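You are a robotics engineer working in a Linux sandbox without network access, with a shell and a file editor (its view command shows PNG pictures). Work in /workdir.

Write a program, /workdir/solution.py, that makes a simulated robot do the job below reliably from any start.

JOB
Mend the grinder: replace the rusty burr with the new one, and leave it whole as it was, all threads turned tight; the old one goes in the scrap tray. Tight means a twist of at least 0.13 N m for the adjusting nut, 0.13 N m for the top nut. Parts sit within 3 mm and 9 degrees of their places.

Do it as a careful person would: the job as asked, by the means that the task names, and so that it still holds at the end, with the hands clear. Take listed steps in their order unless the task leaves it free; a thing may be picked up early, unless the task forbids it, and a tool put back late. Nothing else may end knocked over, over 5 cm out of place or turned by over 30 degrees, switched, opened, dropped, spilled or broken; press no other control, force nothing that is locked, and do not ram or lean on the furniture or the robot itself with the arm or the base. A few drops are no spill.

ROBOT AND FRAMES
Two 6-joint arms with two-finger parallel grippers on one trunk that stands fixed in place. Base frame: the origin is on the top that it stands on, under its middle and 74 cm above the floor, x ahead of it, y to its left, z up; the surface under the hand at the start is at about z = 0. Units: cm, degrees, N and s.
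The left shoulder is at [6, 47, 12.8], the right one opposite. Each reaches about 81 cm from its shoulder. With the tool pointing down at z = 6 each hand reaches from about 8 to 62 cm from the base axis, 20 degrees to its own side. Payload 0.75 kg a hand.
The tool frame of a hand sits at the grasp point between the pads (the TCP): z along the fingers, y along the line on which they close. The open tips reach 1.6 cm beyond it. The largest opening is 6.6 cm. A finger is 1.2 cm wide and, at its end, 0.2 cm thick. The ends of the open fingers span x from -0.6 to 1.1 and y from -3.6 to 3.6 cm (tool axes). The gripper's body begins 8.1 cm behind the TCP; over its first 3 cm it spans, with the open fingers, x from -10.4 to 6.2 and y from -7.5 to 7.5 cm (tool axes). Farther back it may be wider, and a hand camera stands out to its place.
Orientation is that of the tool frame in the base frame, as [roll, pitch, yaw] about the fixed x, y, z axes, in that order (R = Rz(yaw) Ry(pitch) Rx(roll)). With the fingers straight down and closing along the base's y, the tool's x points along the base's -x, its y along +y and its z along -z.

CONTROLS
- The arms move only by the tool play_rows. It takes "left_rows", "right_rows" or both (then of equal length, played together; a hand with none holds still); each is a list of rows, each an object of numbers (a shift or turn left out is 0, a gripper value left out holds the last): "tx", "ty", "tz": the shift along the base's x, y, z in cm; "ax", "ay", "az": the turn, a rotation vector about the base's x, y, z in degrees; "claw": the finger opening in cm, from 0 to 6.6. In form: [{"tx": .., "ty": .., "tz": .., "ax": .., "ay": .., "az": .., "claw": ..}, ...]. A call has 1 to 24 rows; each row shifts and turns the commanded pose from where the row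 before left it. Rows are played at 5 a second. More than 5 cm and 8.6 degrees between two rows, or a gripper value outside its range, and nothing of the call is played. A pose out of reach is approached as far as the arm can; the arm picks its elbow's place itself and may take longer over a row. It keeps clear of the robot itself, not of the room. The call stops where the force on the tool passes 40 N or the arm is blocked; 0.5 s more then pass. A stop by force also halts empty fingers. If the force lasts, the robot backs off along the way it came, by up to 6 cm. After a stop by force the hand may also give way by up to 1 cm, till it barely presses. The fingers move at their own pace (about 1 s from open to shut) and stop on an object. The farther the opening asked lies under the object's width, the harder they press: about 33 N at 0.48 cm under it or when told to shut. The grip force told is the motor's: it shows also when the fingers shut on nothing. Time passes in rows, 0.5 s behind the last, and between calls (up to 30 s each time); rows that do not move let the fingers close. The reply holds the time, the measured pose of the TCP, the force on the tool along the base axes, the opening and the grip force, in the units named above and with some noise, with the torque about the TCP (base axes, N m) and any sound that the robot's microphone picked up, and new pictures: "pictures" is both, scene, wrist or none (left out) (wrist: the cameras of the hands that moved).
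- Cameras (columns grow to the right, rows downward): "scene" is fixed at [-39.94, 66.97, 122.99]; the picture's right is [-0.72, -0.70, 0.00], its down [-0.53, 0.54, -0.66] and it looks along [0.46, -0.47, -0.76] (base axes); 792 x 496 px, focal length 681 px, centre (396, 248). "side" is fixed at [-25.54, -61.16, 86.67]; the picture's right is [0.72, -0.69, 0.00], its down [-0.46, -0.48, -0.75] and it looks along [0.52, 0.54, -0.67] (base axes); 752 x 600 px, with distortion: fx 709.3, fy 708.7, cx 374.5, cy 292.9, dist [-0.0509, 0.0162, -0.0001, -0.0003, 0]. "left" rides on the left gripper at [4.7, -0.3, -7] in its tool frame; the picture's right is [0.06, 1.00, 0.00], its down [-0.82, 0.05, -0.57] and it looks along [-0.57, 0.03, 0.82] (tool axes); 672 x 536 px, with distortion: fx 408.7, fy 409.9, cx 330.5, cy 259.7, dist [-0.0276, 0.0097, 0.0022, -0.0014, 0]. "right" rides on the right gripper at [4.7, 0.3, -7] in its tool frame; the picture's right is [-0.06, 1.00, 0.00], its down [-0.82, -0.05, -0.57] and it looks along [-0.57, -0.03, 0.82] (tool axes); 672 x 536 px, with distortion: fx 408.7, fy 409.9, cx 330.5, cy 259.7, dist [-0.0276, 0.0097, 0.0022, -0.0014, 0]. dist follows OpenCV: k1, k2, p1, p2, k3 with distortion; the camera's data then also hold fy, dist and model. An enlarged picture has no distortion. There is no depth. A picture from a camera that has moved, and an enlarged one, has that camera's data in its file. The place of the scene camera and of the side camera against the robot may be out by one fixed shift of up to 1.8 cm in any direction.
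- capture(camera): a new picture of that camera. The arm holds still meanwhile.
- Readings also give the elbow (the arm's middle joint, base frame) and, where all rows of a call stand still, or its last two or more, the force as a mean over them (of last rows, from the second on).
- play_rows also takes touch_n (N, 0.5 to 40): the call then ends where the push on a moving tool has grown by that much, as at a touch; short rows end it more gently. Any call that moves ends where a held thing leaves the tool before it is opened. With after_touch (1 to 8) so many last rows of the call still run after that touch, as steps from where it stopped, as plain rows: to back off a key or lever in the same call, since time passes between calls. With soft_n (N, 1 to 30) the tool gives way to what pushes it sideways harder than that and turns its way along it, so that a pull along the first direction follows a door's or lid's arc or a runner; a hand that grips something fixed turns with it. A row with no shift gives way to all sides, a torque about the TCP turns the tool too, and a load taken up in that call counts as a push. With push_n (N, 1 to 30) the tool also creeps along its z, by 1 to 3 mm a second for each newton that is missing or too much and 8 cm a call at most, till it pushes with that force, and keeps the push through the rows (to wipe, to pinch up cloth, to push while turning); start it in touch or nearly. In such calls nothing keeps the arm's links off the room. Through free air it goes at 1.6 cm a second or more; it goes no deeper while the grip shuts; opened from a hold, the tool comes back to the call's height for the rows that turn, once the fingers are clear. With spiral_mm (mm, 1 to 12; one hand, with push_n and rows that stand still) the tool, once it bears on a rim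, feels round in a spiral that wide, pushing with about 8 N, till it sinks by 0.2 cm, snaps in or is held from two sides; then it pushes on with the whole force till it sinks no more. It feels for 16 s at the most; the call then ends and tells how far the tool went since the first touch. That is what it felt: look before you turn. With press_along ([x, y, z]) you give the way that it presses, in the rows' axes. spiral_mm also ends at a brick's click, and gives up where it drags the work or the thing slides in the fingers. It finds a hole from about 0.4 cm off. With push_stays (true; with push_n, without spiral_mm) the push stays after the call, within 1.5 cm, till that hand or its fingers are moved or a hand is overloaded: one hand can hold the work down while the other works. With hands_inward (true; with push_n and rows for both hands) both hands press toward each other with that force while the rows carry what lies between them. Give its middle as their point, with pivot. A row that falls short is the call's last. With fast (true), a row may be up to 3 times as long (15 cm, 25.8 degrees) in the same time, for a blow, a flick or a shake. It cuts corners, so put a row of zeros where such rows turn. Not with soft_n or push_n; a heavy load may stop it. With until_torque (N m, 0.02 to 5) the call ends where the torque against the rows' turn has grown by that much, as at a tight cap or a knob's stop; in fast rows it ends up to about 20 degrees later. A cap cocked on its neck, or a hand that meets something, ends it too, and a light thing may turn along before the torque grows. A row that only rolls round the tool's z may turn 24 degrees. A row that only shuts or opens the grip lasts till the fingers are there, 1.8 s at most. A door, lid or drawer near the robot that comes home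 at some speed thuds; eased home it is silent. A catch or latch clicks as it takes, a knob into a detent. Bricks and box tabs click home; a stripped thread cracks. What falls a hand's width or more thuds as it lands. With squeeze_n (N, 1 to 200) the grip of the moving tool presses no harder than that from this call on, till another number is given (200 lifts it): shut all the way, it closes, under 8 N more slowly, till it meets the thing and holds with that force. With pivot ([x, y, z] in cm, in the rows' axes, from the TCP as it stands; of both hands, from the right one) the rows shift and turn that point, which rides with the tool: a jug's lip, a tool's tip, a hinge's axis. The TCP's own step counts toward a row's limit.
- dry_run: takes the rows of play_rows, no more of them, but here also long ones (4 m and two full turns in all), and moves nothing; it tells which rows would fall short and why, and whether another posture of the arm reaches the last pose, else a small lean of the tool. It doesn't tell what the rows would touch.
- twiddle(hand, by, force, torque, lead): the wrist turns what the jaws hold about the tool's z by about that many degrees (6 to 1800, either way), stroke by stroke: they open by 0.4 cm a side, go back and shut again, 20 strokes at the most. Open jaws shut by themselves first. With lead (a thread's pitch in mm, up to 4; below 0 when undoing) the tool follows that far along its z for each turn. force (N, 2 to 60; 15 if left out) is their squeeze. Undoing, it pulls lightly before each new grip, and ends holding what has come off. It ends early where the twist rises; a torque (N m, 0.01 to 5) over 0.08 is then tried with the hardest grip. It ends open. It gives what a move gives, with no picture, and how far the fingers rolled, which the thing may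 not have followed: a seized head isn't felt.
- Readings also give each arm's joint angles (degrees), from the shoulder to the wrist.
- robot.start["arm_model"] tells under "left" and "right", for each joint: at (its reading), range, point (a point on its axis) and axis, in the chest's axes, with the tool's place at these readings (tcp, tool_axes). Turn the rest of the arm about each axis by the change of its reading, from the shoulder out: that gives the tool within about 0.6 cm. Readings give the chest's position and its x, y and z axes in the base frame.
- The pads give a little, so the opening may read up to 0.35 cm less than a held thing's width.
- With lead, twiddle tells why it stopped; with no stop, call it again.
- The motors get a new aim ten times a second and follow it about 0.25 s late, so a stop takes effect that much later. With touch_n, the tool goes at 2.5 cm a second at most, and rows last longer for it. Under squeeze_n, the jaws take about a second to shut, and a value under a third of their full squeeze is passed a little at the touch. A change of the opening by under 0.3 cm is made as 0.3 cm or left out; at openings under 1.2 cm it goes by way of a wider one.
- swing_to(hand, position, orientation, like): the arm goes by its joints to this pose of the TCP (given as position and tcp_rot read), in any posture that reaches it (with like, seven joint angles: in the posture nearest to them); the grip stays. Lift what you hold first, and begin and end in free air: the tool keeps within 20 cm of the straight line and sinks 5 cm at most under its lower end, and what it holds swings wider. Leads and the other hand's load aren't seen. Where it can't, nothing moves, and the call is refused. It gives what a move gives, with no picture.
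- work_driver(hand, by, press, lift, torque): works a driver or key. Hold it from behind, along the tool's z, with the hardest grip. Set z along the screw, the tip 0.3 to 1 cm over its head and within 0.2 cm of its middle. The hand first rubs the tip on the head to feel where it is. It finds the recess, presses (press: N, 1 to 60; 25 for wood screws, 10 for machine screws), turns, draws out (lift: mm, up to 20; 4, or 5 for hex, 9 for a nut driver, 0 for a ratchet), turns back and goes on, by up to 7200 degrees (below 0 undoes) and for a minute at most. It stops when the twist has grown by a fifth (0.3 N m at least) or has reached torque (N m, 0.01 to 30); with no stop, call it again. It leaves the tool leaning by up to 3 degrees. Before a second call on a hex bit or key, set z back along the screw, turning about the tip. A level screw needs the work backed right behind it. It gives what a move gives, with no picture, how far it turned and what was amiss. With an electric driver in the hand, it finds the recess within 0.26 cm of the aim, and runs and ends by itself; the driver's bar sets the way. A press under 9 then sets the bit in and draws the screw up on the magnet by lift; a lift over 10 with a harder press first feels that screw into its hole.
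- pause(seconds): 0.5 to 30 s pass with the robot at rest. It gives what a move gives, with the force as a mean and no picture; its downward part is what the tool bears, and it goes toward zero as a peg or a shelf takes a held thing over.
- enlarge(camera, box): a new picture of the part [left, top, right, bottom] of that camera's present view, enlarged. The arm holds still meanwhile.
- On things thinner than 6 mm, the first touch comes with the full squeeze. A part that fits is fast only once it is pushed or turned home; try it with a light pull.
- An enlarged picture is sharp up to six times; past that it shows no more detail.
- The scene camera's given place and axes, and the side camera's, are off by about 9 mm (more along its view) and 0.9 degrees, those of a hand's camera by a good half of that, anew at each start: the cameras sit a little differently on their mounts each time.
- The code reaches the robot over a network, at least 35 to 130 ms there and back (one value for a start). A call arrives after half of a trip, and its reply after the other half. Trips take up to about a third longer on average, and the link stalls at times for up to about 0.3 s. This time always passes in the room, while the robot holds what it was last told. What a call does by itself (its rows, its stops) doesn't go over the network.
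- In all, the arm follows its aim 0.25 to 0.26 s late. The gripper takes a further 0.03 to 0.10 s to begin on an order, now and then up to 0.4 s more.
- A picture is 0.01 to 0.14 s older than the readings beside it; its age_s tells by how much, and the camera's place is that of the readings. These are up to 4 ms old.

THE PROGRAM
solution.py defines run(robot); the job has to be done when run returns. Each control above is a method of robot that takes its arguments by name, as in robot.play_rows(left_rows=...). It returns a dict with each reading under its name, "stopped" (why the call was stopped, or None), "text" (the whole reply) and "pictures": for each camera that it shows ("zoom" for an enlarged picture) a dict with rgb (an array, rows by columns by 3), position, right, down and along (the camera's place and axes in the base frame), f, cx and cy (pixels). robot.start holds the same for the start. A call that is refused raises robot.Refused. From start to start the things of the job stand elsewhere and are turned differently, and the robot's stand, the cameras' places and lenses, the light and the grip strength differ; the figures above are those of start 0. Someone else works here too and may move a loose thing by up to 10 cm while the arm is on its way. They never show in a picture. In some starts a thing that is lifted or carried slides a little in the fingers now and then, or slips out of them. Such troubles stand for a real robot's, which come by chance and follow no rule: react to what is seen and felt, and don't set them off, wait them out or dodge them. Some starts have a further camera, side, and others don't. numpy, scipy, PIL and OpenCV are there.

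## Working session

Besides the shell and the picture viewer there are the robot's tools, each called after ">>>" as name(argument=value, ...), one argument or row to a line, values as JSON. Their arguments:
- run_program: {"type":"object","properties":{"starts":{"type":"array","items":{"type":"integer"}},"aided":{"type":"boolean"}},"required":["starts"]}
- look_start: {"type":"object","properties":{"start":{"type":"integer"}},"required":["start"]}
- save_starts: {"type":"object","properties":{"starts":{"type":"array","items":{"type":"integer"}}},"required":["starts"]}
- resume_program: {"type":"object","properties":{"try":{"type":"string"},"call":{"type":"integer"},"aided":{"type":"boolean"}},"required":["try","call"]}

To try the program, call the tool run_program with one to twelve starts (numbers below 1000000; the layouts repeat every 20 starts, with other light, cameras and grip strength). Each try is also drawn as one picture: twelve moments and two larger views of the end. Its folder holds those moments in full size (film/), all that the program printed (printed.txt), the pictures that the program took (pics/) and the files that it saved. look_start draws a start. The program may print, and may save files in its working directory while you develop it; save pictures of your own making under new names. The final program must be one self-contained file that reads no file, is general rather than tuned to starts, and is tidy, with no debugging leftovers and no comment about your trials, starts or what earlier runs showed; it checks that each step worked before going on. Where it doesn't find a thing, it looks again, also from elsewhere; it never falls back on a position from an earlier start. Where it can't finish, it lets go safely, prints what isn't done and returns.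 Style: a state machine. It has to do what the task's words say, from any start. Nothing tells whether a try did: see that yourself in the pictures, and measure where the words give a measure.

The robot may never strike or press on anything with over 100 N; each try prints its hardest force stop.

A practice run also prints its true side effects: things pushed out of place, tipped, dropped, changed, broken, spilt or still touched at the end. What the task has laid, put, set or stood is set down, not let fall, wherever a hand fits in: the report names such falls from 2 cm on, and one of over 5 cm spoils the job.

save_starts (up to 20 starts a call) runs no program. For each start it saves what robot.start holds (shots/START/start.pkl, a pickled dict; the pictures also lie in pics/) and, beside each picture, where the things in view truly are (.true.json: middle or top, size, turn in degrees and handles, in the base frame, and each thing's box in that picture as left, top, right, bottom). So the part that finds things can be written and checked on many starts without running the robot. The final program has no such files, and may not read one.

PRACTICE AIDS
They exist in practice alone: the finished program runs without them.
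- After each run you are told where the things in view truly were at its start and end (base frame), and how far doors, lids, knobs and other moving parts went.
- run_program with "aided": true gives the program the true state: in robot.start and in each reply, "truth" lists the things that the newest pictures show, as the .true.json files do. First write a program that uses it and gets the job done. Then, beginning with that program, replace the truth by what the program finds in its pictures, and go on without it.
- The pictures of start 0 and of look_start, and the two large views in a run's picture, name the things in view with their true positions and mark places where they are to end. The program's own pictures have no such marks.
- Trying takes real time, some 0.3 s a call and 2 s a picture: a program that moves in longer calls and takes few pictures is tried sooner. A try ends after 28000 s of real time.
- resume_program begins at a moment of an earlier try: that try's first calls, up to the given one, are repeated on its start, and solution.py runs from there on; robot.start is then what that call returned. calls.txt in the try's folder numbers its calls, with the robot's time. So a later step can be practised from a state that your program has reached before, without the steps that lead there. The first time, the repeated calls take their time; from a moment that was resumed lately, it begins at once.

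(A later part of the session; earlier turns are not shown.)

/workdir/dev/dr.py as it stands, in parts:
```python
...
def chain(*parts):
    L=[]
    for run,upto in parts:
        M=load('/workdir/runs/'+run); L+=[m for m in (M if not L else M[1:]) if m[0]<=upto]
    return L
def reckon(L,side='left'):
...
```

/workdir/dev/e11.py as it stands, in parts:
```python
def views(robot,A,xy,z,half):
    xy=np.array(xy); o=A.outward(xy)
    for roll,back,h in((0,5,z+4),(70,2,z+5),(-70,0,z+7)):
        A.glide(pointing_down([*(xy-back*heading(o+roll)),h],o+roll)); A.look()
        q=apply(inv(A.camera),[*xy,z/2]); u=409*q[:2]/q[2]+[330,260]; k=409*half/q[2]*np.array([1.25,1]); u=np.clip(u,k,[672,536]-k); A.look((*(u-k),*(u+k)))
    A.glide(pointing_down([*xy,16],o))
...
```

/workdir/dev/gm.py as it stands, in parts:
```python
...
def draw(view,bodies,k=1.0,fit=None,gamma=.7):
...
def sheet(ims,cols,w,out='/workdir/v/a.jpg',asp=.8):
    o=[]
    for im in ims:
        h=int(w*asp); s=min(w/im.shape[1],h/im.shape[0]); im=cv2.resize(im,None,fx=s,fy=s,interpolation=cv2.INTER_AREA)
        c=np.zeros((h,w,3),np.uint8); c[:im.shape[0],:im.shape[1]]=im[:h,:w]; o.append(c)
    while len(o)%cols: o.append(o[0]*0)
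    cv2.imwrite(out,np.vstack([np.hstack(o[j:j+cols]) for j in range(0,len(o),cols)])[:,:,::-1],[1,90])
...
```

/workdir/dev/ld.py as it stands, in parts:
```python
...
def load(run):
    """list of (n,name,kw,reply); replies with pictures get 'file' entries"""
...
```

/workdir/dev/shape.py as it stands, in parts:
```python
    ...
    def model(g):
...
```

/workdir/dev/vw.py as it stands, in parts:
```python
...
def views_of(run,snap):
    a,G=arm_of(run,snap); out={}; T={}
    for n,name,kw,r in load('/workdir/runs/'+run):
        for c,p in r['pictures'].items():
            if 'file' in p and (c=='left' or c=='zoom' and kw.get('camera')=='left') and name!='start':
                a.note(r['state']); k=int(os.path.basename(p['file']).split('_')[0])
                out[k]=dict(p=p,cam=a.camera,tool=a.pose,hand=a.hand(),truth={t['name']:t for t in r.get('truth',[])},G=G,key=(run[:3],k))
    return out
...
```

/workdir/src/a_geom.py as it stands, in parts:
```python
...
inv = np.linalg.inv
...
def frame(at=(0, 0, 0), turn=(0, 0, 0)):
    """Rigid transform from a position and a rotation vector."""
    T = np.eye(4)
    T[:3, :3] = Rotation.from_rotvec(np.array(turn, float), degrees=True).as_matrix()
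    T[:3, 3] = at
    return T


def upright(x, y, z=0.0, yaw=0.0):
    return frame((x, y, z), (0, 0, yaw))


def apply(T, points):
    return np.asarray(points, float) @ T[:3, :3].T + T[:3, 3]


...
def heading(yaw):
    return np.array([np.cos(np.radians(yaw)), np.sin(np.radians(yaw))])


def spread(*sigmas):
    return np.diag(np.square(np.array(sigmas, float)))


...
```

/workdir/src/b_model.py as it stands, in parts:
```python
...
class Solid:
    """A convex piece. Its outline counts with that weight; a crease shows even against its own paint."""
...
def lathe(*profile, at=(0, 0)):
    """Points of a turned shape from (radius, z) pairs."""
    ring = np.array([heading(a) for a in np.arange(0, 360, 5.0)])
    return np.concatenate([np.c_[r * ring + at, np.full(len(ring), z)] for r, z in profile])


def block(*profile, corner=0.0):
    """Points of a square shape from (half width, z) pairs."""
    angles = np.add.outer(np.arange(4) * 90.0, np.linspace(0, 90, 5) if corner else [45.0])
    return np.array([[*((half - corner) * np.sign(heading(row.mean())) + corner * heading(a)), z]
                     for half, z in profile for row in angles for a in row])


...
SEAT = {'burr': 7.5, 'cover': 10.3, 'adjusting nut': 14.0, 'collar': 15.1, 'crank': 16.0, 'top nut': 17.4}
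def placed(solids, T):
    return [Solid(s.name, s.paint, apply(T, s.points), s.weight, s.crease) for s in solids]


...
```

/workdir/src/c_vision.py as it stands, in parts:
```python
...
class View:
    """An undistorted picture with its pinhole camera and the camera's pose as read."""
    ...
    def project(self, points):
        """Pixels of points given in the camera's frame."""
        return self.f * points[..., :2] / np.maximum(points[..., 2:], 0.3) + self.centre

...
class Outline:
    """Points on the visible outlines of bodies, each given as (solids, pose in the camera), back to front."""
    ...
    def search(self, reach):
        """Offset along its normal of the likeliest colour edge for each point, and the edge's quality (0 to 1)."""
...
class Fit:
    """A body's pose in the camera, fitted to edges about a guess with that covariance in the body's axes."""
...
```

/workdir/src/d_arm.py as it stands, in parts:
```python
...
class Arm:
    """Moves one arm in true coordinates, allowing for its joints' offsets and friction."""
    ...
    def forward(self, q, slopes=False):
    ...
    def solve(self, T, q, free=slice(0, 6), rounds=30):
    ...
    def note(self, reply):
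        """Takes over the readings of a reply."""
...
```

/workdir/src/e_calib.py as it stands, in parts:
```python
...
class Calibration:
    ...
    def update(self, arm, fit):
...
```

View /workdir/v/a.jpg

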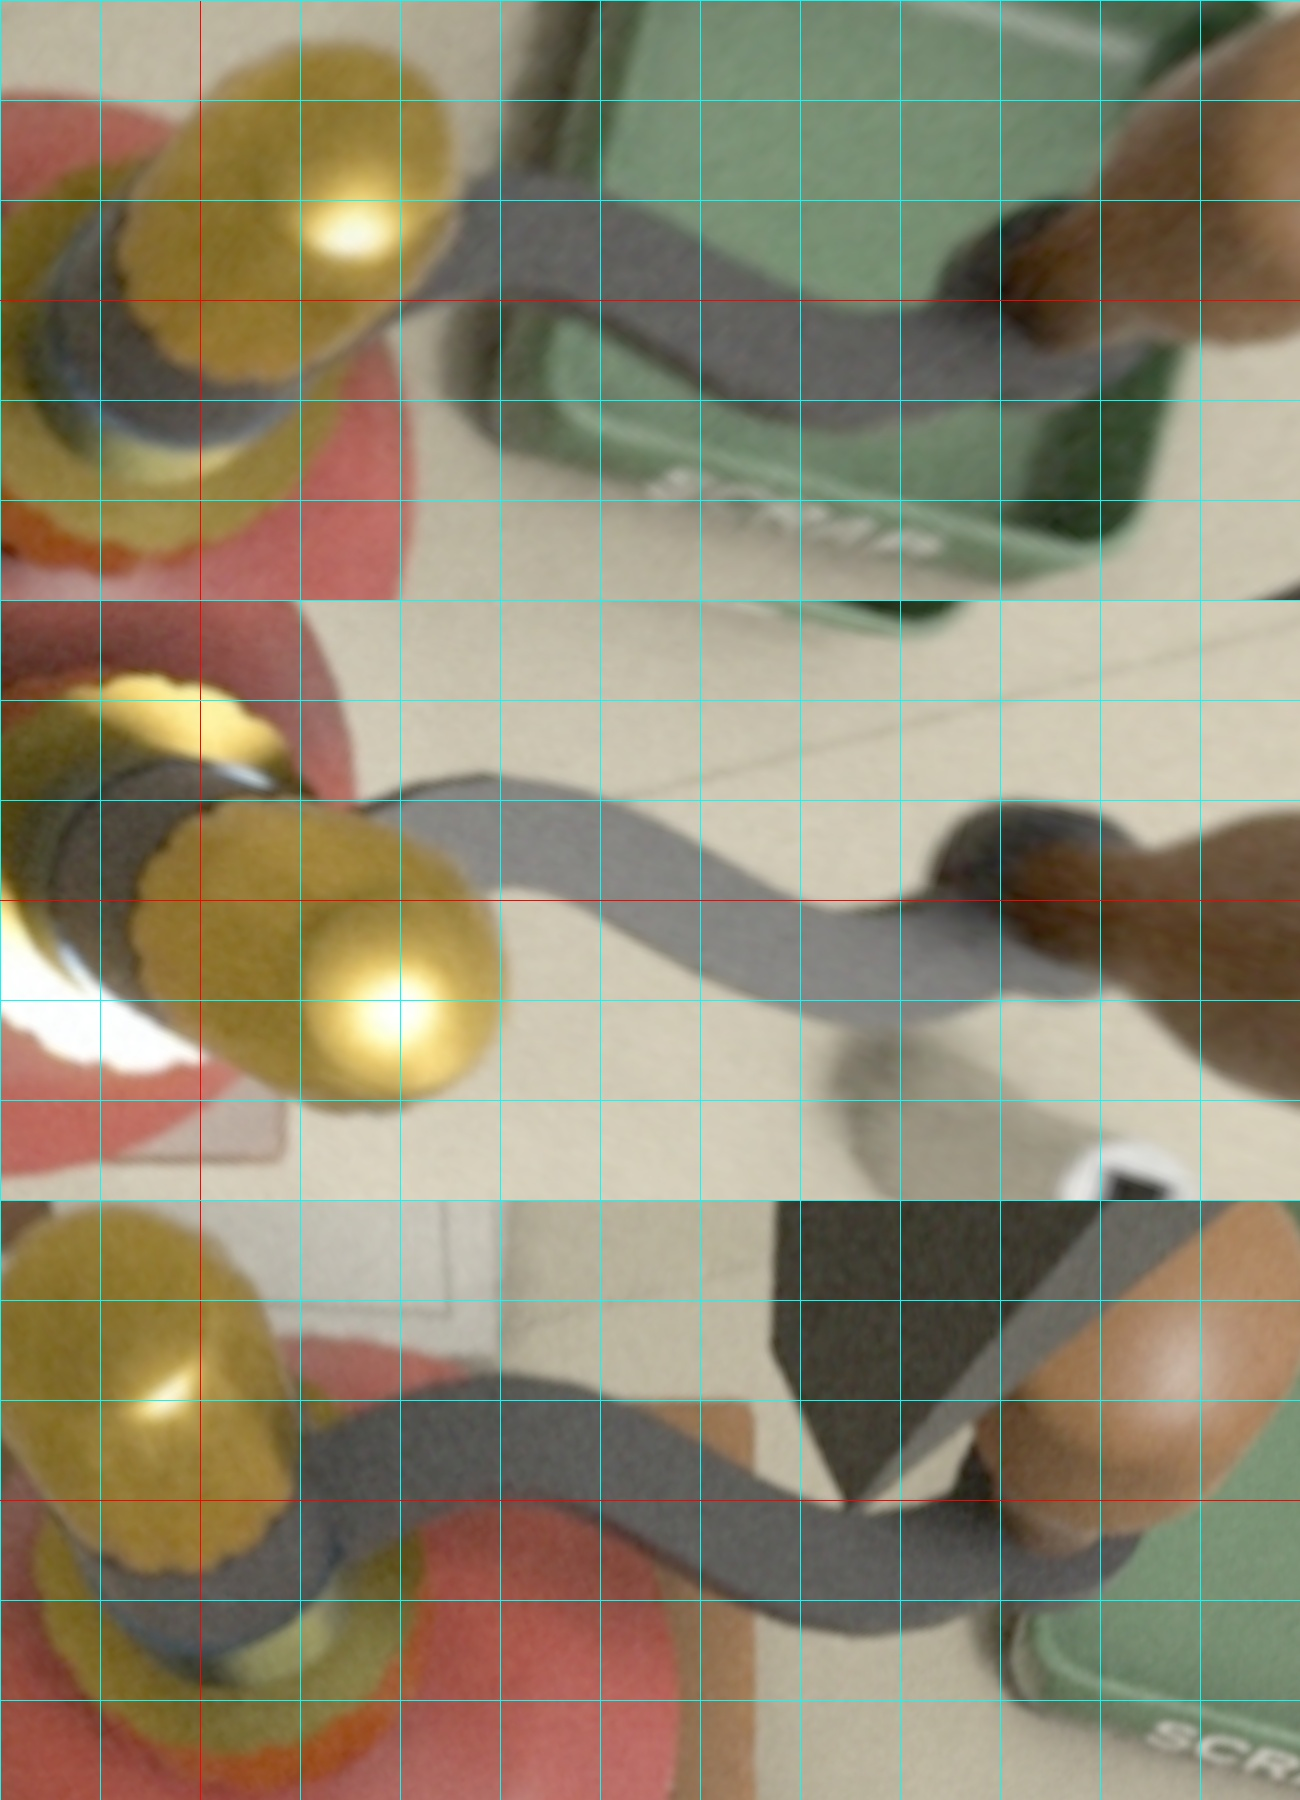

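```bash
cd /workdir/dev && cat > shape2.py <<'E'
from vw import *
import sys
def bundle(views,g,free,its=(8,5,4,3)):
    for reach in its:
        data=[]
        for w in views:
            m=w['model'](g); k=max(1,w['v'].f/900)
            f=Fit(w['v'],m,w['P'],spread(*w['sp']),reach*k,before=w['before']); w['P']=f.pose; w['fit']=f
            o=Outline(w['v'],[(m,f.pose),*w['before']],traced=[0]); off,q=o.search(reach*k); data.append((o,o.pixels+off[:,None]*o.normal,q,k))
        def res(g,w,d,x):
            o,t,q,k=d; m=w['model'](g); base=np.cumsum([0]+[len(s.points) for s in m]); A=np.concatenate([s.points for s in m]); r=o.rows; b=base[r[:,0].astype(int)]
            p=A[b+r[:,8].astype(int)]*(1-r[:,10:11])+A[b+r[:,9].astype(int)]*r[:,10:11]
            return np.sum((w['v'].project(apply(w['P']@frame(x[:3],x[3:]),p))-t)*o.normal,1)/k
        n=len(free); N=n+6*len(views); Js=[]; r0=[]; W=[]
        for k,(w,d) in enumerate(zip(views,data)):
            r=res(g,w,d,np.zeros(6)); J=np.zeros((len(r),N))
            for i,p in enumerate(free): J[:,i]=(res({**g,p:g[p]+1e-3},w,d,np.zeros(6))-r)/1e-3
            for i in range(6): J[:,n+6*k+i]=(res(g,w,d,np.eye(6)[i]*1e-3)-r)/1e-3
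            Js.append(J); r0.append(r); W.append(d[2]*d[0].weight)
        J=np.concatenate(Js); r0=np.concatenate(r0); W=np.concatenate(W); x=np.zeros(N)
        pri=np.r_[np.full(n,.2),np.concatenate([w['sp'] for w in views])]**-2.
        for s in np.array([.7,.5,.4,.3,.25,.2])*reach:
            ww=W/(1+((r0+J@x)/s)**2)/2; H=J.T@(ww[:,None]*J)+np.diag(pri); x=-np.linalg.solve(H,J.T@(ww*r0))
        g={**g,**{p:round(g[p]+x[i],3) for i,p in enumerate(free)}}
        for k,w in enumerate(views): w['P']=w['P']@frame(x[n+6*k:n+6*k+3],x[n+6*k+3:n+6*k+6])
        print(reach,np.mean([w['fit'].support for w in views]).round(3),flush=True)
    sd=np.sqrt(np.diag(inv(H))); print(' '.join(f'{p}={g[p]}({sd[i]:.2f})' for i,p in enumerate(free)))
    return g
g0=dict(cr=5,cz0=.5,cz1=.8,c2z=1.66,c3z=2.2,br=1.55,bz=2.5,ch=.65,ar=2.07,ah=.65,az=1.1,lr=1.4,lh=.44,lz=.9,hr=1.3,hh=.44,amp=.7,x0=1.1,per=7.4,aw=.55,at=.3,dr=1.,kx=8.51,kr=1.27,kz0=2.16,kz1=3.32,kz2=3.73,
  nr=1.25,nz=1.23,nz2=1.77,ur=1.75,un=1.2,uz=2.1,uh=.65,uz0=.2,tr=.3,tz=18.5,sq=.4,sz=17.15,th=.6,thz=15.,hi=4.65,hz0=10.,hop=5.005,fw=6.705,f0=.1,f1=1.,pw=6.355,p0=6.82,p1=7.36)
def shapes(g):
    g=type('G',(),g)
    xs=np.linspace(1.1,7.9,10); ys=g.amp*np.sin((xs-g.x0)/g.per*2*np.pi); sl=np.gradient(ys,xs); nx,ny=-sl/np.hypot(1,sl),1/np.hypot(1,sl)
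    cuts=[[(x+s*a,y+s*b,z) for s in(-g.aw,g.aw) for z in(0,g.at)] for x,y,a,b in zip(xs,ys,nx,ny)]
    burr=lambda n,p:[Solid(n,p,lathe((g.ur,0),(g.ur,g.uz0),(g.un,g.uz))),Solid(n,p,lathe((g.un,g.uz),(g.un,3.6))),Solid(n,p,lathe((g.un,3.6)),crease=True),Solid('hole','black',block((g.uh,3.6)),crease=True)]
    S={'burr':burr('burr','steel'),'rusty burr':burr('rusty burr','rust'),
    'cover':[Solid('cover','red',lathe((g.cr,g.cz0),(g.cr,g.cz1),(3.9,g.c2z),(3,g.c3z))),Solid('boss','red',lathe((g.br,g.bz),(g.br,3.65)),.3,True),Solid('hole','steel',lathe((g.ch,3.7)),crease=True)],
    'adjusting nut':[Solid('adjusting nut','brass',lathe((g.ar,0),(g.ar,g.az))),Solid('adjusting nut','brass',lathe((g.ar,g.az)),crease=True),Solid('hole','brass',lathe((g.ah,g.az)),.5,crease=True)],
    'collar':[Solid('collar','blue',lathe((g.lr,0),(g.lr,g.lz))),Solid('collar','blue',lathe((g.lr,g.lz)),crease=True),Solid('hole','black',block((g.lh,g.lz)),crease=True)],
    'crank':[Solid('arm','iron',a+b) for a,b in zip(cuts,cuts[1:])]+[Solid('arm','iron',lathe((g.dr,0),(g.dr,g.at),at=(g.kx,0))),Solid('hub','iron',lathe((g.hr,0),(g.hr,1.4))),Solid('hole','black',block((g.hh,1.4)),crease=True),
             Solid('stem','wood',lathe((.55,.3),(.65,1.9),at=(g.kx,0)),0),Solid('knob','wood',lathe((.8,1.7),(g.kr,g.kz0),(g.kr,g.kz1),(.8,g.kz2),at=(g.kx,0)))],
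    'top nut':[Solid('top nut','brass',lathe((g.nr,0),(g.nr,g.nz),(.9,g.nz2),(.35,1.98)))]}
    body=[Solid('foot','wood',block((g.fw,g.f0),(g.fw,g.f1),corner=0.25)),Solid('box','wood',block((5.75,0.9),(5.75,6.6)),0),Solid('plate','wood',block((g.pw,g.p0),(g.pw,g.p1),corner=0.25)),
        Solid('throat','iron',lathe((3,7.4),(4.8,10)),0),Solid('hopper','iron',lathe((g.hop,g.hz0),(g.hop,10.8)))]
    def shaft(z):
        out=[]
        if z<15: out.append(Solid('thread','steel',lathe((g.th,z),(g.th,g.thz))))
        if z<17: out.append(Solid('square','steel',block((g.sq,max(z,15)),(g.sq,g.sz)),.5))
        if z<18: out.append(Solid('tip','steel',lathe((g.tr,17.4),(g.tr,g.tz),(.21,18.6))))
        return out
    return S,body,shaft,g
SEAT.update({'burr':8.2,'rusty burr':8.2}); TOP={'rusty burr':11.8,'cover':14,'adjusting nut':15.1,'collar':16,'crank':17.4,'top nut':19.4}
def whole(stack):
    def m(g):
        S,body,shaft,G=shapes(g); out=list(body)
        if 'cover' not in stack: out.append(Solid('bowl','black',lathe((G.hi,10.8)),crease=True))
        for n in stack:
            if n!='rusty burr' or len(stack)==1: out+=[s for s in placed(S[n],upright(0,0,SEAT[n])) if s.name!='hole']
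        return out+shaft(TOP[stack[-1]])
    return m
def part(n): return lambda g:shapes(g)[0][n]
if __name__=='__main__':
    ALL=list(TOP); views=[]
    def add(w,model,W,sp,first):
        v=View(pic(w['p'])); P=inv(w['cam'])@W; bf=[w['hand']]
        P=Fit(v,model(g0),P,spread(*sp),first*v.f/409,before=bf).pose
        views.append(dict(v=v,P=P,before=bf,model=model,sp=sp,key=w['key']))
    V=views_of('011_start3',99)
    for k in(3,6,9): add(V[k],whole(ALL),V[k]['G'],[.3,.3,.3,1,1,1],8)
    V=views_of('012_start3',165)
    V=views_of('015_start3',213)
    for k in(183,184,189,190,194,195): add(V[k],whole(ALL[:4]),V[k]['G'],[.3,.3,.3,.5,.5,.5],6)
    for k in(231,232,236,237,242,243): add(V[k],whole(ALL[:3]),V[k]['G'],[.3,.3,.3,.5,.5,.5],6)
    t=V[179]['truth']['grinder crank']; a=t['yaw']; print(t); add(V[176],part('crank'),upright(*(np.array(t['centre'][:2])-4.25*heading(a)),0,a),[.5,.5,.5,1,1,5],20)
    t=V[227]['truth']['locking collar']; add(V[224],part('collar'),upright(*t['centre'][:2],0,t['yaw']),[.5,.5,.5,1,1,3],20)
    V=views_of('016_start3',462)
    for k in(459,460,465,466,470,471): add(V[k],whole(ALL[:2]),V[k]['G'],[.3,.3,.3,.5,.5,.5],6)
    for k in(527,528,532,533,538,539): add(V[k],whole(ALL[:1]),V[k]['G'],[.3,.3,.3,.5,.5,.5],6)
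    add(V[453],part('adjusting nut'),upright(2.5,22.5),[.5,.5,.5,1,1,.1],20)
    add(V[441],part('adjusting nut'),upright(26.8,10.9,19.9),[.3,.3,.3,1,1,.1],12)
    add(V[521],part('cover'),upright(30.5,39.8),[.5,.5,.5,1,1,.1],20)
    add(V[509],part('cover'),upright(26.8,11,20.2),[.5,.5,.5,1,1,.1],20)
    add(V[509],part('burr'),upright(12.9,-10,0,-121),[.5,.5,.5,1,1,2],6)
    g=bundle(views,g0,[k for k in g0 if k not in('az','lz','cr')],(5,4,3,3))
    print([(w['key'][1],round(w['fit'].support,2)) for w in views])
    pickle.dump(g,open('g.pkl','wb'))
    ims=[draw(w['v'],None,1,w['fit']) for w in views]
    sheet([ims[i] for i in(2,4,10,15,16,18,23,24,26,29,30,32)],4,500)
E
time python shape2.py
```

```text
{'name': 'grinder crank', 'centre': [28.3, 28.5, 2.0], 'size': [11.1, 2.6, 3.9], 'yaw': -159.0, 'tilt': 0, 'foot_top_z': [0.0, 3.9]}
5 0.844
4 0.874
3 0.874
3 0.875
cz0=0.62(0.03) cz1=0.784(0.01) c2z=1.66(0.20) c3z=2.2(0.20) br=1.575(0.00) bz=2.223(0.02) ch=0.655(0.01) ar=2.097(0.00) ah=0.664(0.01) lr=1.403(0.00) lh=0.439(0.01) hr=1.379(0.01) hh=0.464(0.01) amp=0.71(0.01) x0=1.274(0.03) per=7.197(0.07) aw=0.561(0.01) at=0.35(0.04) dr=0.974(0.02) kx=8.511(0.02) kr=1.272(0.02) kz0=2.129(0.05) kz1=3.267(0.04) kz2=3.694(0.04) nr=1.225(0.01) nz=1.145(0.06) nz2=1.765(0.03) ur=1.668(0.01) un=1.26(0.00) uz=1.737(0.19) uh=0.65(0.20) uz0=0.655(0.05) tr=0.3(0.00) tz=18.471(0.01) sq=0.404(0.00) sz=17.268(0.01) th=0.604(0.00) thz=14.846(0.04) hi=4.634(0.00) hz0=9.988(0.02) hop=4.993(0.00) fw=6.676(0.02) f0=-0.147(0.16) f1=1.143(0.09) pw=6.36(0.01) p0=6.995(0.12) p1=7.318(0.01)
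[(3, 0.9), (6, 0.94), (9, 0.94), (183, 0.96), (184, 0.93), (189, 0.95), (190, 0.92), (194, 0.89), (195, 0.83), (231, 0.96), (232, 0.88), (236, 0.95), (237, 0.88), (242, 0.89), (243, 0.79), (176, 0.91), (224, 0.94), (459, 0.95), (460, 0.97), (465, 0.95), (466, 0.95), (470, 0.92), (471, 0.94), (527, 0.9), (528, 0.86), (532, 0.95), (533, 0.95), (538, 0.94), (539, 0.94), (453, 0.39), (441, 0.73), (521, 0.99), (509, 0.99), (509, 0.0)]
real	1m15.174s
user	1m14.746s
sys	0m0.619s
```

View /workdir/v/a.jpg

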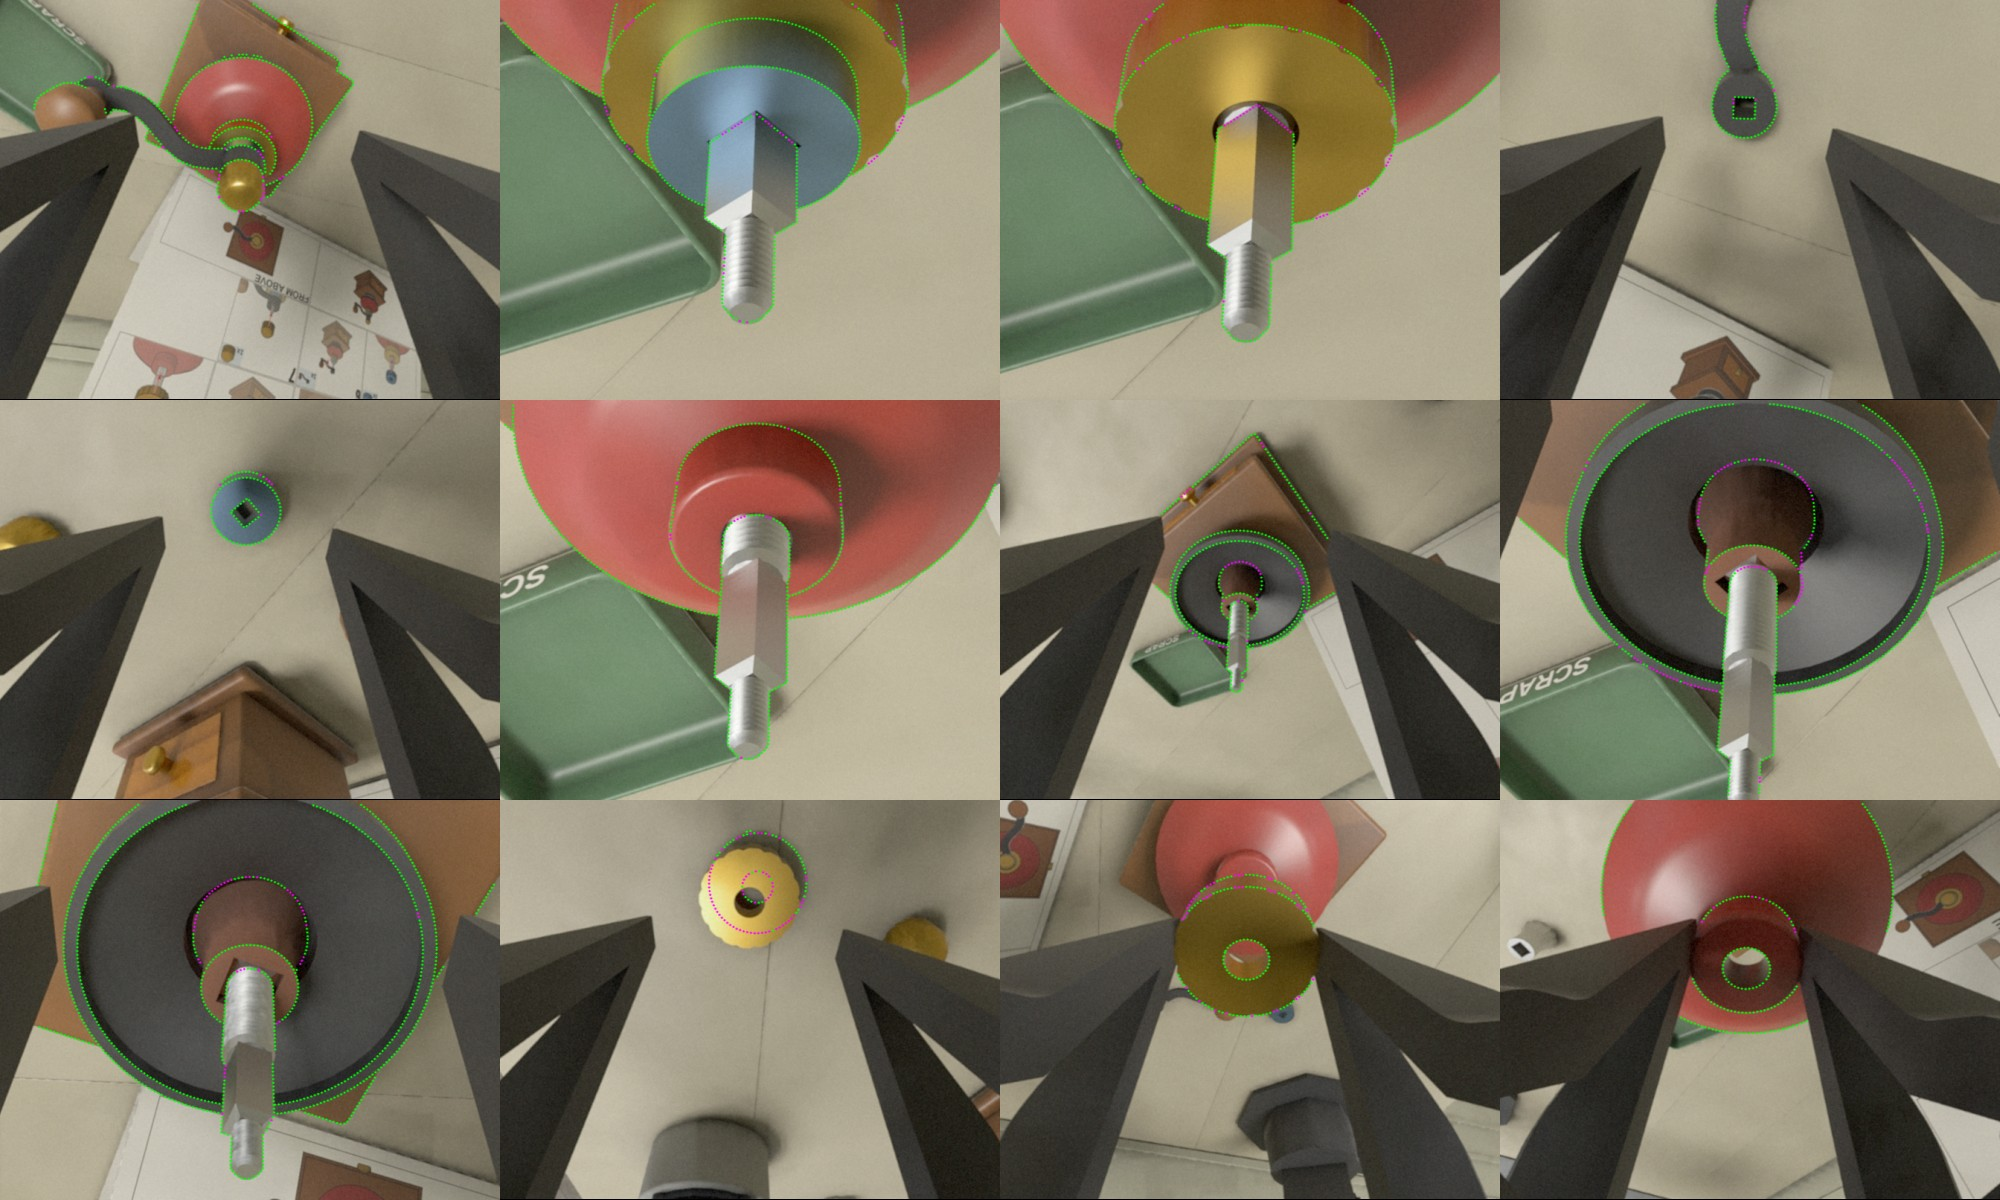

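```bash
cd /workdir && grep -h "^set" runs/01[15]_start3/printed.txt | cut -c1-70; cat dev/dr.py; cd dev; python - <<'E'
from vw import *
# joint-level response of nudges: aim change vs. motion
def trace(run,snap0,lo,hi):
    s=pickle.load(open(f'/workdir/runs/{run}/snap{snap0}.pkl','rb')); a=Arm.__new__(Arm); a.__dict__.update(s['arms'][0])
    aim=a.aim.copy(); T=a.forward(aim); q=a.q; off=snap0-min(n for n,*_ in load('/workdir/runs/'+run) )
    for n,name,kw,r in load('/workdir/runs/'+run):
        if n<=snap0 or name!='play_rows': continue
        for row in kw['left_rows']:
            d=[row.get(k,0) for k in('tx','ty','tz')]; w=[row.get(k,0) for k in('ax','ay','az')]
            R=frame(turn=w)[:3,:3]; T=T.copy(); T[:3,:3]=R@T[:3,:3]; T[:3,3]+=d
            aim=a.solve(T,aim)
        a.note(r)
        if lo<=n<=hi: print(n,len(kw['left_rows']),'claw' if 'claw' in kw['left_rows'][0] else '    ','e0',np.round(aim-q,2)[:5],'dq',np.round(a.q-q,2)[:5],'p',a.read[:3,3])
        q=a.q
trace('015_start3',251,252,290)
E
```

```text
set 0 t 31.9 p [27.45 11.09 19.26] face 144.7 tilt 0.2 F [ 0.2 -1.7  0
set 0 t 41.7 p [27.48 11.09 19.32] face 144.2 tilt 0.5 F [ 1.  -1.1  0
set 0 t 51.5 p [27.48 11.07 19.38] face 144.3 tilt 0.7 F [ 1.1 -1.9  0
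set 2 t 62.8 p [27.42 11.17 19.63] face 144.4 tilt 0.3 F [-1.3  3.1 -1
set 1 t 73.3 p [27.45 11.09 19.67] face 144.4 tilt 0.2 F [ 2.5 -5.4  1
set 0 t 82.8 p [27.43 11.15 19.62] face 144.7 tilt 0.0 F [ 0.5 -2.3  0
set 2 t 94.0 p [27.44 11.11 19.74] face 144.8 tilt 0.2 F [-1.4  2.6  0
set 1 t 104.5 p [27.41 11.14 19.77] face 144.3 tilt 0.6 F [ 2.5 -4.   
set 1 t 114.7 p [27.42 11.13 19.79] face 145.1 tilt 0.1 F [ 2.7 -4.4  
set 1 t 125.0 p [27.41 11.2  19.87] face 144.4 tilt 0.1 F [-1.2  4.8 -
set 12 t 286.4 p [27.25 11.38 15.72] face 145.0 tilt 0.6 F [ 1.2 -3.  
set 12 t 305.8 p [27.19 11.28 15.99] face 145.6 tilt 0.6 F [ 2.7 -3.6 
set 12 t 325.7 p [27.18 11.32 15.98] face 145.5 tilt 0.5 F [ 0.8 -1.5 
set 4 t 338.9 p [27.25 11.21 16.17] face 144.6 tilt 0.5 F [ 0.2 -0.7 -
set 12 t 358.5 p [27.18 11.4  16.33] face 144.4 tilt 0.8 F [ 0.  -1.6 
set 12 t 377.9 p [27.01 11.24 16.47] face 144.3 tilt 0.4 F [-2.3  3.2 
set 10 t 395.9 p [27.04 11.15 16.72] face 144.6 tilt 0.3 F [ 1.3 -1.7 
set 12 t 415.5 p [27.02 11.2  16.74] face 144.2 tilt 0.5 F [ 0.2 -1.1 
set 12 t 434.8 p [26.9  11.18 16.82] face 143.8 tilt 0.5 F [-1.   0.7 
import sys; sys.path.insert(0,'/workdir/dev')
from gm import *
exec(open('/workdir/src/d_arm.py').read())
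def chain(*parts):
    L=[]
    for run,upto in parts:
        M=load('/workdir/runs/'+run); L+=[m for m in (M if not L else M[1:]) if m[0]<=upto]
    return L
def reckon(L,side='left'):
    class R: start=L[0][3]
    for c,p in R.start['pictures'].items(): p['rgb']=cv2.imread(p['file'])
    A=Arm(R,side); qc=A.aim.copy(); C=A.forward(qc); out=[]
    for n,name,kw,r in L[1:]:
        if name!='play_rows' or side+'_rows' not in kw: continue
        q0,a0=A.q,qc
        for row in kw[side+'_rows']:
            C[:3,3]+=[row.get(k,0) for k in('tx','ty','tz')]; C[:3,:3]=frame(turn=[row.get(k,0) for k in('ax','ay','az')])[:3,:3]@C[:3,:3]; qc=A.solve(C,qc)
        A.note(r)
        if r['stopped']: qc=A.q.copy(); C=A.forward(qc)
        out.append((n,len(kw[side+'_rows']),q0,a0,A.q,qc,A.read[:3,3],r))
    return out
if __name__=='__main__':
    np.set_printoptions(precision=2,suppress=True,linewidth=200,sign=' ',floatmode='fixed')
    for n,k,q0,a0,q,a,p,r in reckon(chain(('011_start3',99),('012_start3',117),('015_start3',999))):
        if int(sys.argv[1])<=n<=int(sys.argv[2]): print(n,k,'push',(a-q0)[:5],'moved',(q-q0)[:5],'e',(a-q)[:5],p,'STOP' if r['stopped'] else '')
252 1 claw e0 [-0.26 -1.27  1.69  0.29 -2.29] dq [ 0.01 -0.07  0.07  0.05  0.14] p [26.85 10.71 16.07]
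254 15      e0 [-0.26 -1.73  1.99  0.29 -2.  ] dq [-0.56 -0.75  0.36  0.63  0.65] p [26.8  11.18 16.41]
256 1      e0 [ 0.59  0.11  0.65 -0.33 -3.56] dq [ 0.14  1.02 -0.98  0.03 -0.59] p [27.04 10.52 16.19]
257 1      e0 [ 0.03 -0.84  1.78 -0.35 -2.97] dq [ 0.01 -0.01  0.1   0.06 -0.21] p [27.03 10.48 16.15]
258 1      e0 [-0.09 -0.75  1.52 -0.37 -2.76] dq [-0.13  0.09 -0.11  0.01  0.13] p [27.11 10.52 16.14]
259 1      e0 [ 0.13 -1.13  1.78 -0.36 -2.89] dq [-0.01  0.14  0.07 -0.01 -0.21] p [27.14 10.48 16.  ]
260 1      e0 [ 0.18 -2.18  1.56 -0.34 -2.69] dq [ 0.01 -0.02 -0.06  0.19  0.02] p [27.09 10.43 16.05]
261 1      e0 [-0.05 -2.28  1.77 -0.43 -2.71] dq [-0.17 -0.06  0.03 -0.03 -0.07] p [27.21 10.49 16.08]
262 1      e0 [ 0.53 -0.88  1.31 -0.37 -2.13] dq [ 0.06  0.02 -0.11  0.04  0.18] p [27.15 10.47 16.12]
263 1      e0 [ 0.37 -2.19  2.09 -0.37 -2.81] dq [ 0.04 -0.03  0.03  0.06 -0.12] p [27.12 10.42 16.13]
264 1      e0 [ 0.03 -2.21  1.92 -0.38 -2.69] dq [-0.03  0.   -0.    0.   -0.  ] p [27.14 10.43 16.13]
265 1      e0 [ 0.16 -2.26  2.12 -0.36 -2.69] dq [0. 0. 0. 0. 0.] p [27.14 10.43 16.13]
266 1      e0 [ 0.21 -2.31  2.17 -0.35 -2.69] dq [ 0. -0.  0.  0.  0.] p [27.14 10.43 16.13]
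267 1      e0 [ 0.23 -2.37  2.22 -0.34 -2.69] dq [-0.01 -0.11 -0.04  0.06  0.02] p [27.13 10.42 16.23]
268 1 claw e0 [ 0.24 -2.26  2.26 -0.4  -2.71] dq [ 0.18  0.01 -0.02  0.22  0.03] p [26.95 10.32 16.23]
269 15      e0 [ 0.26 -1.71  1.96 -0.33 -2.  ] dq [ 0.59 -0.45  0.25 -0.78  0.04] p [26.74 10.37 16.44]
270 1 claw e0 [-0.33 -1.26  1.71  0.44 -2.04] dq [ 0.03 -0.02  0.04  0.11  0.55] p [26.59 10.53 16.42]
272 15      e0 [-0.33 -1.71  1.96  0.44 -2.  ] dq [-0.7  -0.65  0.29  1.05  0.66] p [26.52 10.95 16.73]
274 1      e0 [ 0.75  0.09  0.92 -2.08 -3.74] dq [ 0.28  1.01 -0.6  -1.27 -0.71] p [27.   10.56 16.33]
275 1      e0 [ 0.12 -0.77  1.4  -0.68 -3.03] dq [-0.01  0.11 -0.17 -0.16 -0.29] p [27.14 10.43 16.35]
276 1      e0 [ 0.56 -1.18  1.7  -0.54 -2.74] dq [ 0.05  0.08 -0.08 -0.01 -0.  ] p [27.13 10.38 16.33]
277 1      e0 [ 0.42 -1.37  2.25 -0.54 -2.74] dq [ 0.06 -0.05  0.05 -0.    0.  ] p [27.08 10.38 16.34]
278 1      e0 [ 0.06 -1.4   2.27 -0.55 -2.75] dq [-0.03  0.01  0.06  0.04  0.02] p [27.07 10.41 16.3 ]
279 1      e0 [ 0.02 -1.44  2.06 -0.57 -2.77] dq [-0.22  0.08 -0.11  0.01  0.02] p [27.23 10.45 16.3 ]
280 1      e0 [ 0.64 -2.16  2.34 -0.57 -2.79] dq [ 0.36 -0.01  0.03 -0.24 -0.02] p [27.07 10.36 16.3 ]
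281 1      e0 [-0.01 -2.23  2.41 -0.44 -2.77] dq [-0.   -0.04  0.13 -0.1  -0.06] p [27.08 10.41 16.26]
282 1      e0 [-0.33 -1.89  2.14  0.31 -2.71] dq [-0.33 -0.01 -0.01  0.54  0.05] p [27.12 10.45 16.27]
283 1      e0 [ 0.09 -1.73  2.08 -0.39 -2.75] dq [-0. -0.  0.  0. -0.] p [27.12 10.45 16.27]
284 1      e0 [ 0.14 -1.66  2.04 -0.46 -2.75] dq [0. 0. 0. 0. 0.] p [27.12 10.45 16.27]
285 1      e0 [ 0.16 -1.62  2.02 -0.5  -2.75] dq [0. 0. 0. 0. 0.] p [27.12 10.45 16.27]
286 1 claw e0 [ 0.16 -1.62  2.02 -0.5  -2.75] dq [ 0.43 -0.01  0.03  0.34 -0.25] p [26.78 10.17 16.26]
287 15      e0 [ 0.19 -1.59  2.   -0.53 -2.  ] dq [ 0.6  -0.3   0.09 -0.88  0.12] p [26.62 10.19 16.44]
288 1 claw e0 [-0.41 -1.29  1.91  0.35 -2.12] dq [-0.01 -0.01  0.04  0.08  0.65] p [26.49 10.4  16.42]
290 15      e0 [-0.41 -1.59  2.    0.35 -2.  ] dq [-0.88 -0.72  0.51  1.04  0.49] p [26.52 10.92 16.66]
```

```bash
cd /workdir/dev && python - <<'E'
from dr import *
np.set_printoptions(precision=2,suppress=True,linewidth=200,sign=' ',floatmode='fixed')
R=reckon(chain(('011_start3',99),('019_start3',999)))
for n,k,q0,a0,q,a,p,r in R:
    if (5<=n<=30 or 100<=n<=135) and k<=2: print(n,k,'push',(a-q0)[:5],'moved',(q-q0)[:5],'e',(a-q)[:5],p,'STOP' if r['stopped'] else '')
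E
cat fric2.py | head -30; cat e5.py e6.py
```

```text
8 1 push [ 0.16 -0.13 -0.00 -0.03 -0.63] moved [ 0.07  0.17 -0.27 -0.01  0.11] e [ 0.09 -0.31  0.27 -0.02 -0.74] [ 22.48   9.35  25.05] 
11 1 push [-0.39 -1.74 -0.13  0.00 -0.93] moved [ 0.02  0.04 -0.07 -0.23 -0.12] e [-0.41 -1.78 -0.07  0.24 -0.81] [ 27.34  10.36  21.86] 
12 1 push [-0.46 -2.14  0.09  0.16 -0.84] moved [-0.11 -0.51 -0.13  0.07 -0.22] e [-0.34 -1.63  0.22  0.09 -0.62] [ 27.41  10.36  22.31] 
13 1 push [ 0.02 -0.22 -0.27  0.08 -0.03] moved [-0.01  0.03 -0.23 -0.01  0.51] e [ 0.03 -0.25 -0.04  0.09 -0.54] [ 27.37  10.45  22.40] 
14 1 push [ 0.08  0.03  0.62  0.08 -0.67] moved [-0.00  0.42 -0.00  0.03 -0.01] e [ 0.08 -0.39  0.62  0.06 -0.65] [ 27.40  10.38  22.09] 
15 1 push [ 0.12 -1.60  0.71  0.07 -0.72] moved [ 0.02 -0.00  0.00 -0.02  0.01] e [ 0.10 -1.59  0.71  0.08 -0.73] [ 27.39  10.38  22.09] 
16 1 push [ 0.00 -1.73  0.80  0.08 -0.76] moved [-0.01 -0.02  0.02  0.00 -0.01] e [ 0.01 -1.71  0.77  0.08 -0.75] [ 27.39  10.39  22.09] 
18 2 push [ 0.24 -1.87  1.83  0.08 -1.97] moved [ 0.28 -0.31  1.16 -0.17 -1.01] e [-0.03 -1.56  0.67  0.24 -0.97] [ 27.22  10.39  21.71] 
19 2 push [-0.35 -0.37  1.47  0.16 -1.77] moved [-0.14 -0.02  0.71  0.03 -0.60] e [-0.21 -0.35  0.75  0.13 -1.17] [ 27.28  10.47  21.35] 
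20 2 push [ 0.17 -0.18  1.61  0.10 -2.17] moved [ 0.12 -0.05  1.20 -0.04 -1.24] e [ 0.05 -0.13  0.42  0.14 -0.94] [ 27.22  10.43  20.76] 
21 2 push [-0.02  0.11  1.06  0.11 -1.65] moved [ 0.02  0.29  0.68 -0.05 -0.87] e [-0.04 -0.18  0.38  0.16 -0.78] [ 27.27  10.35  20.19] 
22 2 push [-0.07 -0.46  1.07  0.12 -1.47] moved [-0.04  0.03  0.50  0.03 -0.45] e [-0.03 -0.49  0.56  0.08 -1.03] [ 27.27  10.38  19.90] 
23 2 push [-0.07 -0.61  1.42  0.08 -1.96] moved [-0.04 -0.01  0.95  0.07 -1.07] e [-0.03 -0.60  0.47  0.01 -0.89] [ 27.28  10.37  19.41] 
24 2 push [-0.10 -0.73  0.22  0.08 -0.71] moved [ 0.02 -0.02  0.03 -0.04 -0.14] e [-0.11 -0.71  0.18  0.12 -0.56] [ 27.30  10.34  19.41] 
26 1 push [-0.11 -0.71  0.18  0.12 -0.56] moved [-0.06 -0.04  0.05 -0.01 -0.01] e [-0.06 -0.67  0.13  0.13 -0.56] [ 27.33  10.38  19.41] 
29 1 push [-0.15 -0.56  0.10  0.20 -0.47] moved [-0.01 -0.06  0.08  0.02 -0.11] e [-0.14 -0.50  0.02  0.18 -0.36] [ 27.32  10.33  19.48] 
101 1 push [-0.06 -0.63 -0.21  0.12 -0.53] moved [-0.02 -0.02  0.01  0.10  0.05] e [-0.05 -0.61 -0.23  0.03 -0.58] [ 27.26  10.37  20.04] 
102 2 push [-0.12 -0.66 -0.20  0.31 -0.64] moved [ 0.00  0.00  0.00  0.00  0.00] e [-0.12 -0.66 -0.20  0.31 -0.64] [ 27.26  10.37  20.04] 
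104 1 push [-0.12  0.07  0.23  0.31 -0.64] moved [ 0.03  0.00  0.08 -0.06 -0.21] e [-0.16  0.07  0.15  0.37 -0.43] [ 27.28  10.33  20.00] 
105 1 push [-0.14 -0.23  0.36  0.34 -0.53] moved [ 0.00  0.00  0.00  0.00  0.00] e [-0.14 -0.23  0.36  0.34 -0.53] [ 27.28  10.33  20.00] 
106 1 push [-0.13 -0.38  0.57  0.33 -0.59] moved [-0.05  0.08 -0.06  0.06  0.11] e [-0.08 -0.46  0.63  0.26 -0.69] [ 27.29  10.34  19.97] 
107 1 push [ 0.11 -0.50  0.82  0.29 -0.67] moved [ 0.09  0.02  0.54 -0.08 -0.05] e [ 0.02 -0.51  0.28  0.37 -0.62] [ 27.17  10.48  19.67] 
108 1 push [-0.05 -1.18 -0.28  0.34 -0.63] moved [ 0.01 -0.07  0.12  0.12 -0.10] e [-0.06 -1.11 -0.40  0.22 -0.52] [ 27.12  10.47  19.66] 
109 1 push [-0.40 -0.82 -0.74  0.26 -0.58] moved [-0.15  0.07 -0.40 -0.02  0.10] e [-0.26 -0.89 -0.34  0.28 -0.68] [ 27.28  10.42  19.82] 
110 1 push [-0.26 -0.89 -0.34  0.28 -0.68] moved [-0.07 -0.02  0.03  0.17 -0.16] e [-0.18 -0.87 -0.37  0.11 -0.52] [ 27.30  10.38  19.82] 
113 1 push [ 0.00 -0.44  0.01  0.08 -0.81] moved [-0.01 -0.00  0.02  0.02 -0.03] e [ 0.01 -0.43 -0.02  0.06 -0.78] [ 27.29  10.41  19.73] 
116 1 push [ 0.50 -1.32  0.38 -1.00 -0.51] moved [ 0.33  0.04  0.04 -0.82  0.08] e [ 0.17 -1.36  0.34 -0.18 -0.59] [ 27.26  10.34  19.69] 
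117 1 push [ 0.17 -1.36  0.34 -0.18 -0.59] moved [ 0.07 -0.01 -0.00 -0.33  0.01] e [ 0.10 -1.35  0.34  0.15 -0.60] [ 27.31  10.37  19.70] 
120 1 push [-0.01 -0.69  0.16  0.14 -0.76] moved [-0.01 -0.01  0.03  0.01 -0.03] e [-0.00 -0.68  0.13  0.13 -0.73] [ 27.32  10.38  19.60] 
123 1 push [ 0.24 -1.54  0.42  0.11 -0.68] moved [ 0.24 -0.02 -0.02 -0.05  0.14] e [ 0.00 -1.52  0.43  0.16 -0.82] [ 27.16  10.35  19.63] 
124 1 push [-0.37 -1.60  0.28  0.14 -0.73] moved [-0.13 -0.13  0.00  0.16  0.04] e [-0.24 -1.47  0.28 -0.01 -0.77] [ 27.18  10.40  19.72] 
125 1 push [-0.33 -0.25 -0.22  0.06 -0.70] moved [-0.16 -0.08  0.11  0.03 -0.12] e [-0.17 -0.17 -0.33  0.02 -0.58] [ 27.27  10.46  19.72] 
126 1 push [-0.17 -0.17 -0.33  0.02 -0.58] moved [ 0.01 -0.01  0.01 -0.00 -0.00] e [-0.18 -0.16 -0.35  0.02 -0.58] [ 27.26  10.46  19.72] 
129 1 push [ 0.00 -0.00  0.00 -0.00 -0.00] moved [ 0.01 -0.04  0.06 -0.03 -0.08] e [-0.01  0.04 -0.06  0.03  0.08] [ 27.35  10.42  19.70] 
131 1 push [-0.01  0.04 -0.06  0.03  0.08] moved [-0.02  0.04 -0.06  0.04  0.08] e [ 0.01  0.00 -0.01 -0.01  0.01] [ 27.35  10.42  19.70] 
133 1 push [ 0.01  0.00 -0.01 -0.01  0.01] moved [ 0.01 -0.05  0.07 -0.03 -0.09] e [-0.01  0.05 -0.07  0.02  0.09] [ 27.35  10.42  19.70] 
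135 1 push [-0.01  0.05 -0.07  0.02  0.09] moved [-0.02  0.03 -0.05  0.05  0.06] e [ 0.02  0.02 -0.02 -0.03  0.03] [ 27.35  10.42  19.70] 
from fric import *
L=load('/workdir/runs/003_start3'); am=L[0][3]['arm_model']['left']
C=toolT(L[0][3],'left'); D=[];TT=[];Q=[]; i=[0,1,3,4,5,6]
for n,name,kw,r in L[1:58]:
    if name!='play_rows': continue
    for row in kw['left_rows']:
        C[:3,3]+=[row.get(k,0) for k in('tx','ty','tz')]; C[:3,:3]=frame(turn=[row.get(k,0) for k in('ax','ay','az')])[:3,:3]@C[:3,:3]
    T=toolT(r,'left'); q=ik(am,T,r['left_joint angles']); qc=ik(am,C,q); _,ax=fk(am,q)
    tau=np.array([np.cross(a,T[:3,3]-p)@r['left_wrist_force']/100+a@r['left_moment'] for p,a in ax])
    D.append((qc-q)[i]);TT.append(-tau[i]);Q.append(q[i])
D,TT,Q=map(np.array,(D,TT,Q))
im=np.full((800,1500,3),255,np.uint8)
for j in range(6):
    print(j,np.polyfit(D[:,j],TT[:,j],1).round(2),np.corrcoef(D[:,j],TT[:,j])[0,1].round(2),TT[:,j].min().round(2),TT[:,j].max().round(2))
    ox,oy=250+500*(j%3),200+400*(j//3); s=170/abs(TT[:,j]).max()
    cv2.line(im,(ox-240,oy),(ox+240,oy),(0,0,0));cv2.line(im,(ox,oy-190),(ox,oy+190),(0,0,0))
    for k in range(1,len(D)):
        dq=Q[k,j]-Q[k-1,j]; c=(0,0,255) if dq>.08 else (255,0,0) if dq<-.08 else (0,0,0)
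        cv2.putText(im,str(k),(int(ox+D[k,j]*180)-5,int(oy-TT[k,j]*s)+4),0,.35,c)
cv2.imwrite('/workdir/v/a.png',im)
def run(robot):
    robot=Rec(robot)
    A,cal,stack=setup(robot,'left'); c=cal.grinder[:2,3]; o=A.outward(c)
    A.grip(3.8)
    T=pointing_down([*c,22],o); A.glide(T); A.settle(T); sight(A,cal,stack); c=cal.grinder[:2,3]
    T=pointing_down([*c,19.25],o); A.creep(T); A.settle(T); show(A,'down'); snap(robot,cal)
    tr(robot,'top nut','grinder',cam='left')
    for i in range(5):
        t0=_time.time()
        r=A.note(robot.twiddle(hand='left',by=-1800,force=30,lead=-1)); A.slack*=0; show(A,'tw'); print(extra(r),_time.time()-t0)
        tr(robot,'top nut','grinder',cam='left')
        if A.opening<2.6: break
    snap(robot,cal)
    A.glide(shifted(A.pose,(0,0,3)),pace=.5); show(A,'up'); tr(robot,'top nut','grinder',cam='left'); snap(robot,cal)
def run(robot):
    robot=Rec(robot); arms,cal,kw=unsnap(robot); A=arms[0]; stack=list(SEAT)[1:]
    print([k for k in robot.start])
    A.grip(4.2)
    for s in range(4):
        c=cal.grinder[:2,3]; o=A.outward(c)
        A.spin(-150-A.q[5]); show(A,'back')
        T=pointing_down([*c,19.3+.1*s],facing(A.pose)); A.settle(T); sight(A,cal,stack); c=cal.grinder[:2,3]
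        T=pointing_down([*c,19.3+.1*s],facing(A.pose)); A.settle(T); show(A,'set'); print('  q',A.q)
        A.grip(0); show(A,'shut')
        for k in range(3):
            A.spin(100); show(A,'  spun'); print('  q',A.q,A.reply['real'])
            tr(robot,'top nut','grinder',cam='left')
        snap(robot,cal)
        A.grip(4.2); show(A,'open'); tr(robot,'top nut','grinder',cam='left'); cal.loosen(.1,1)
```

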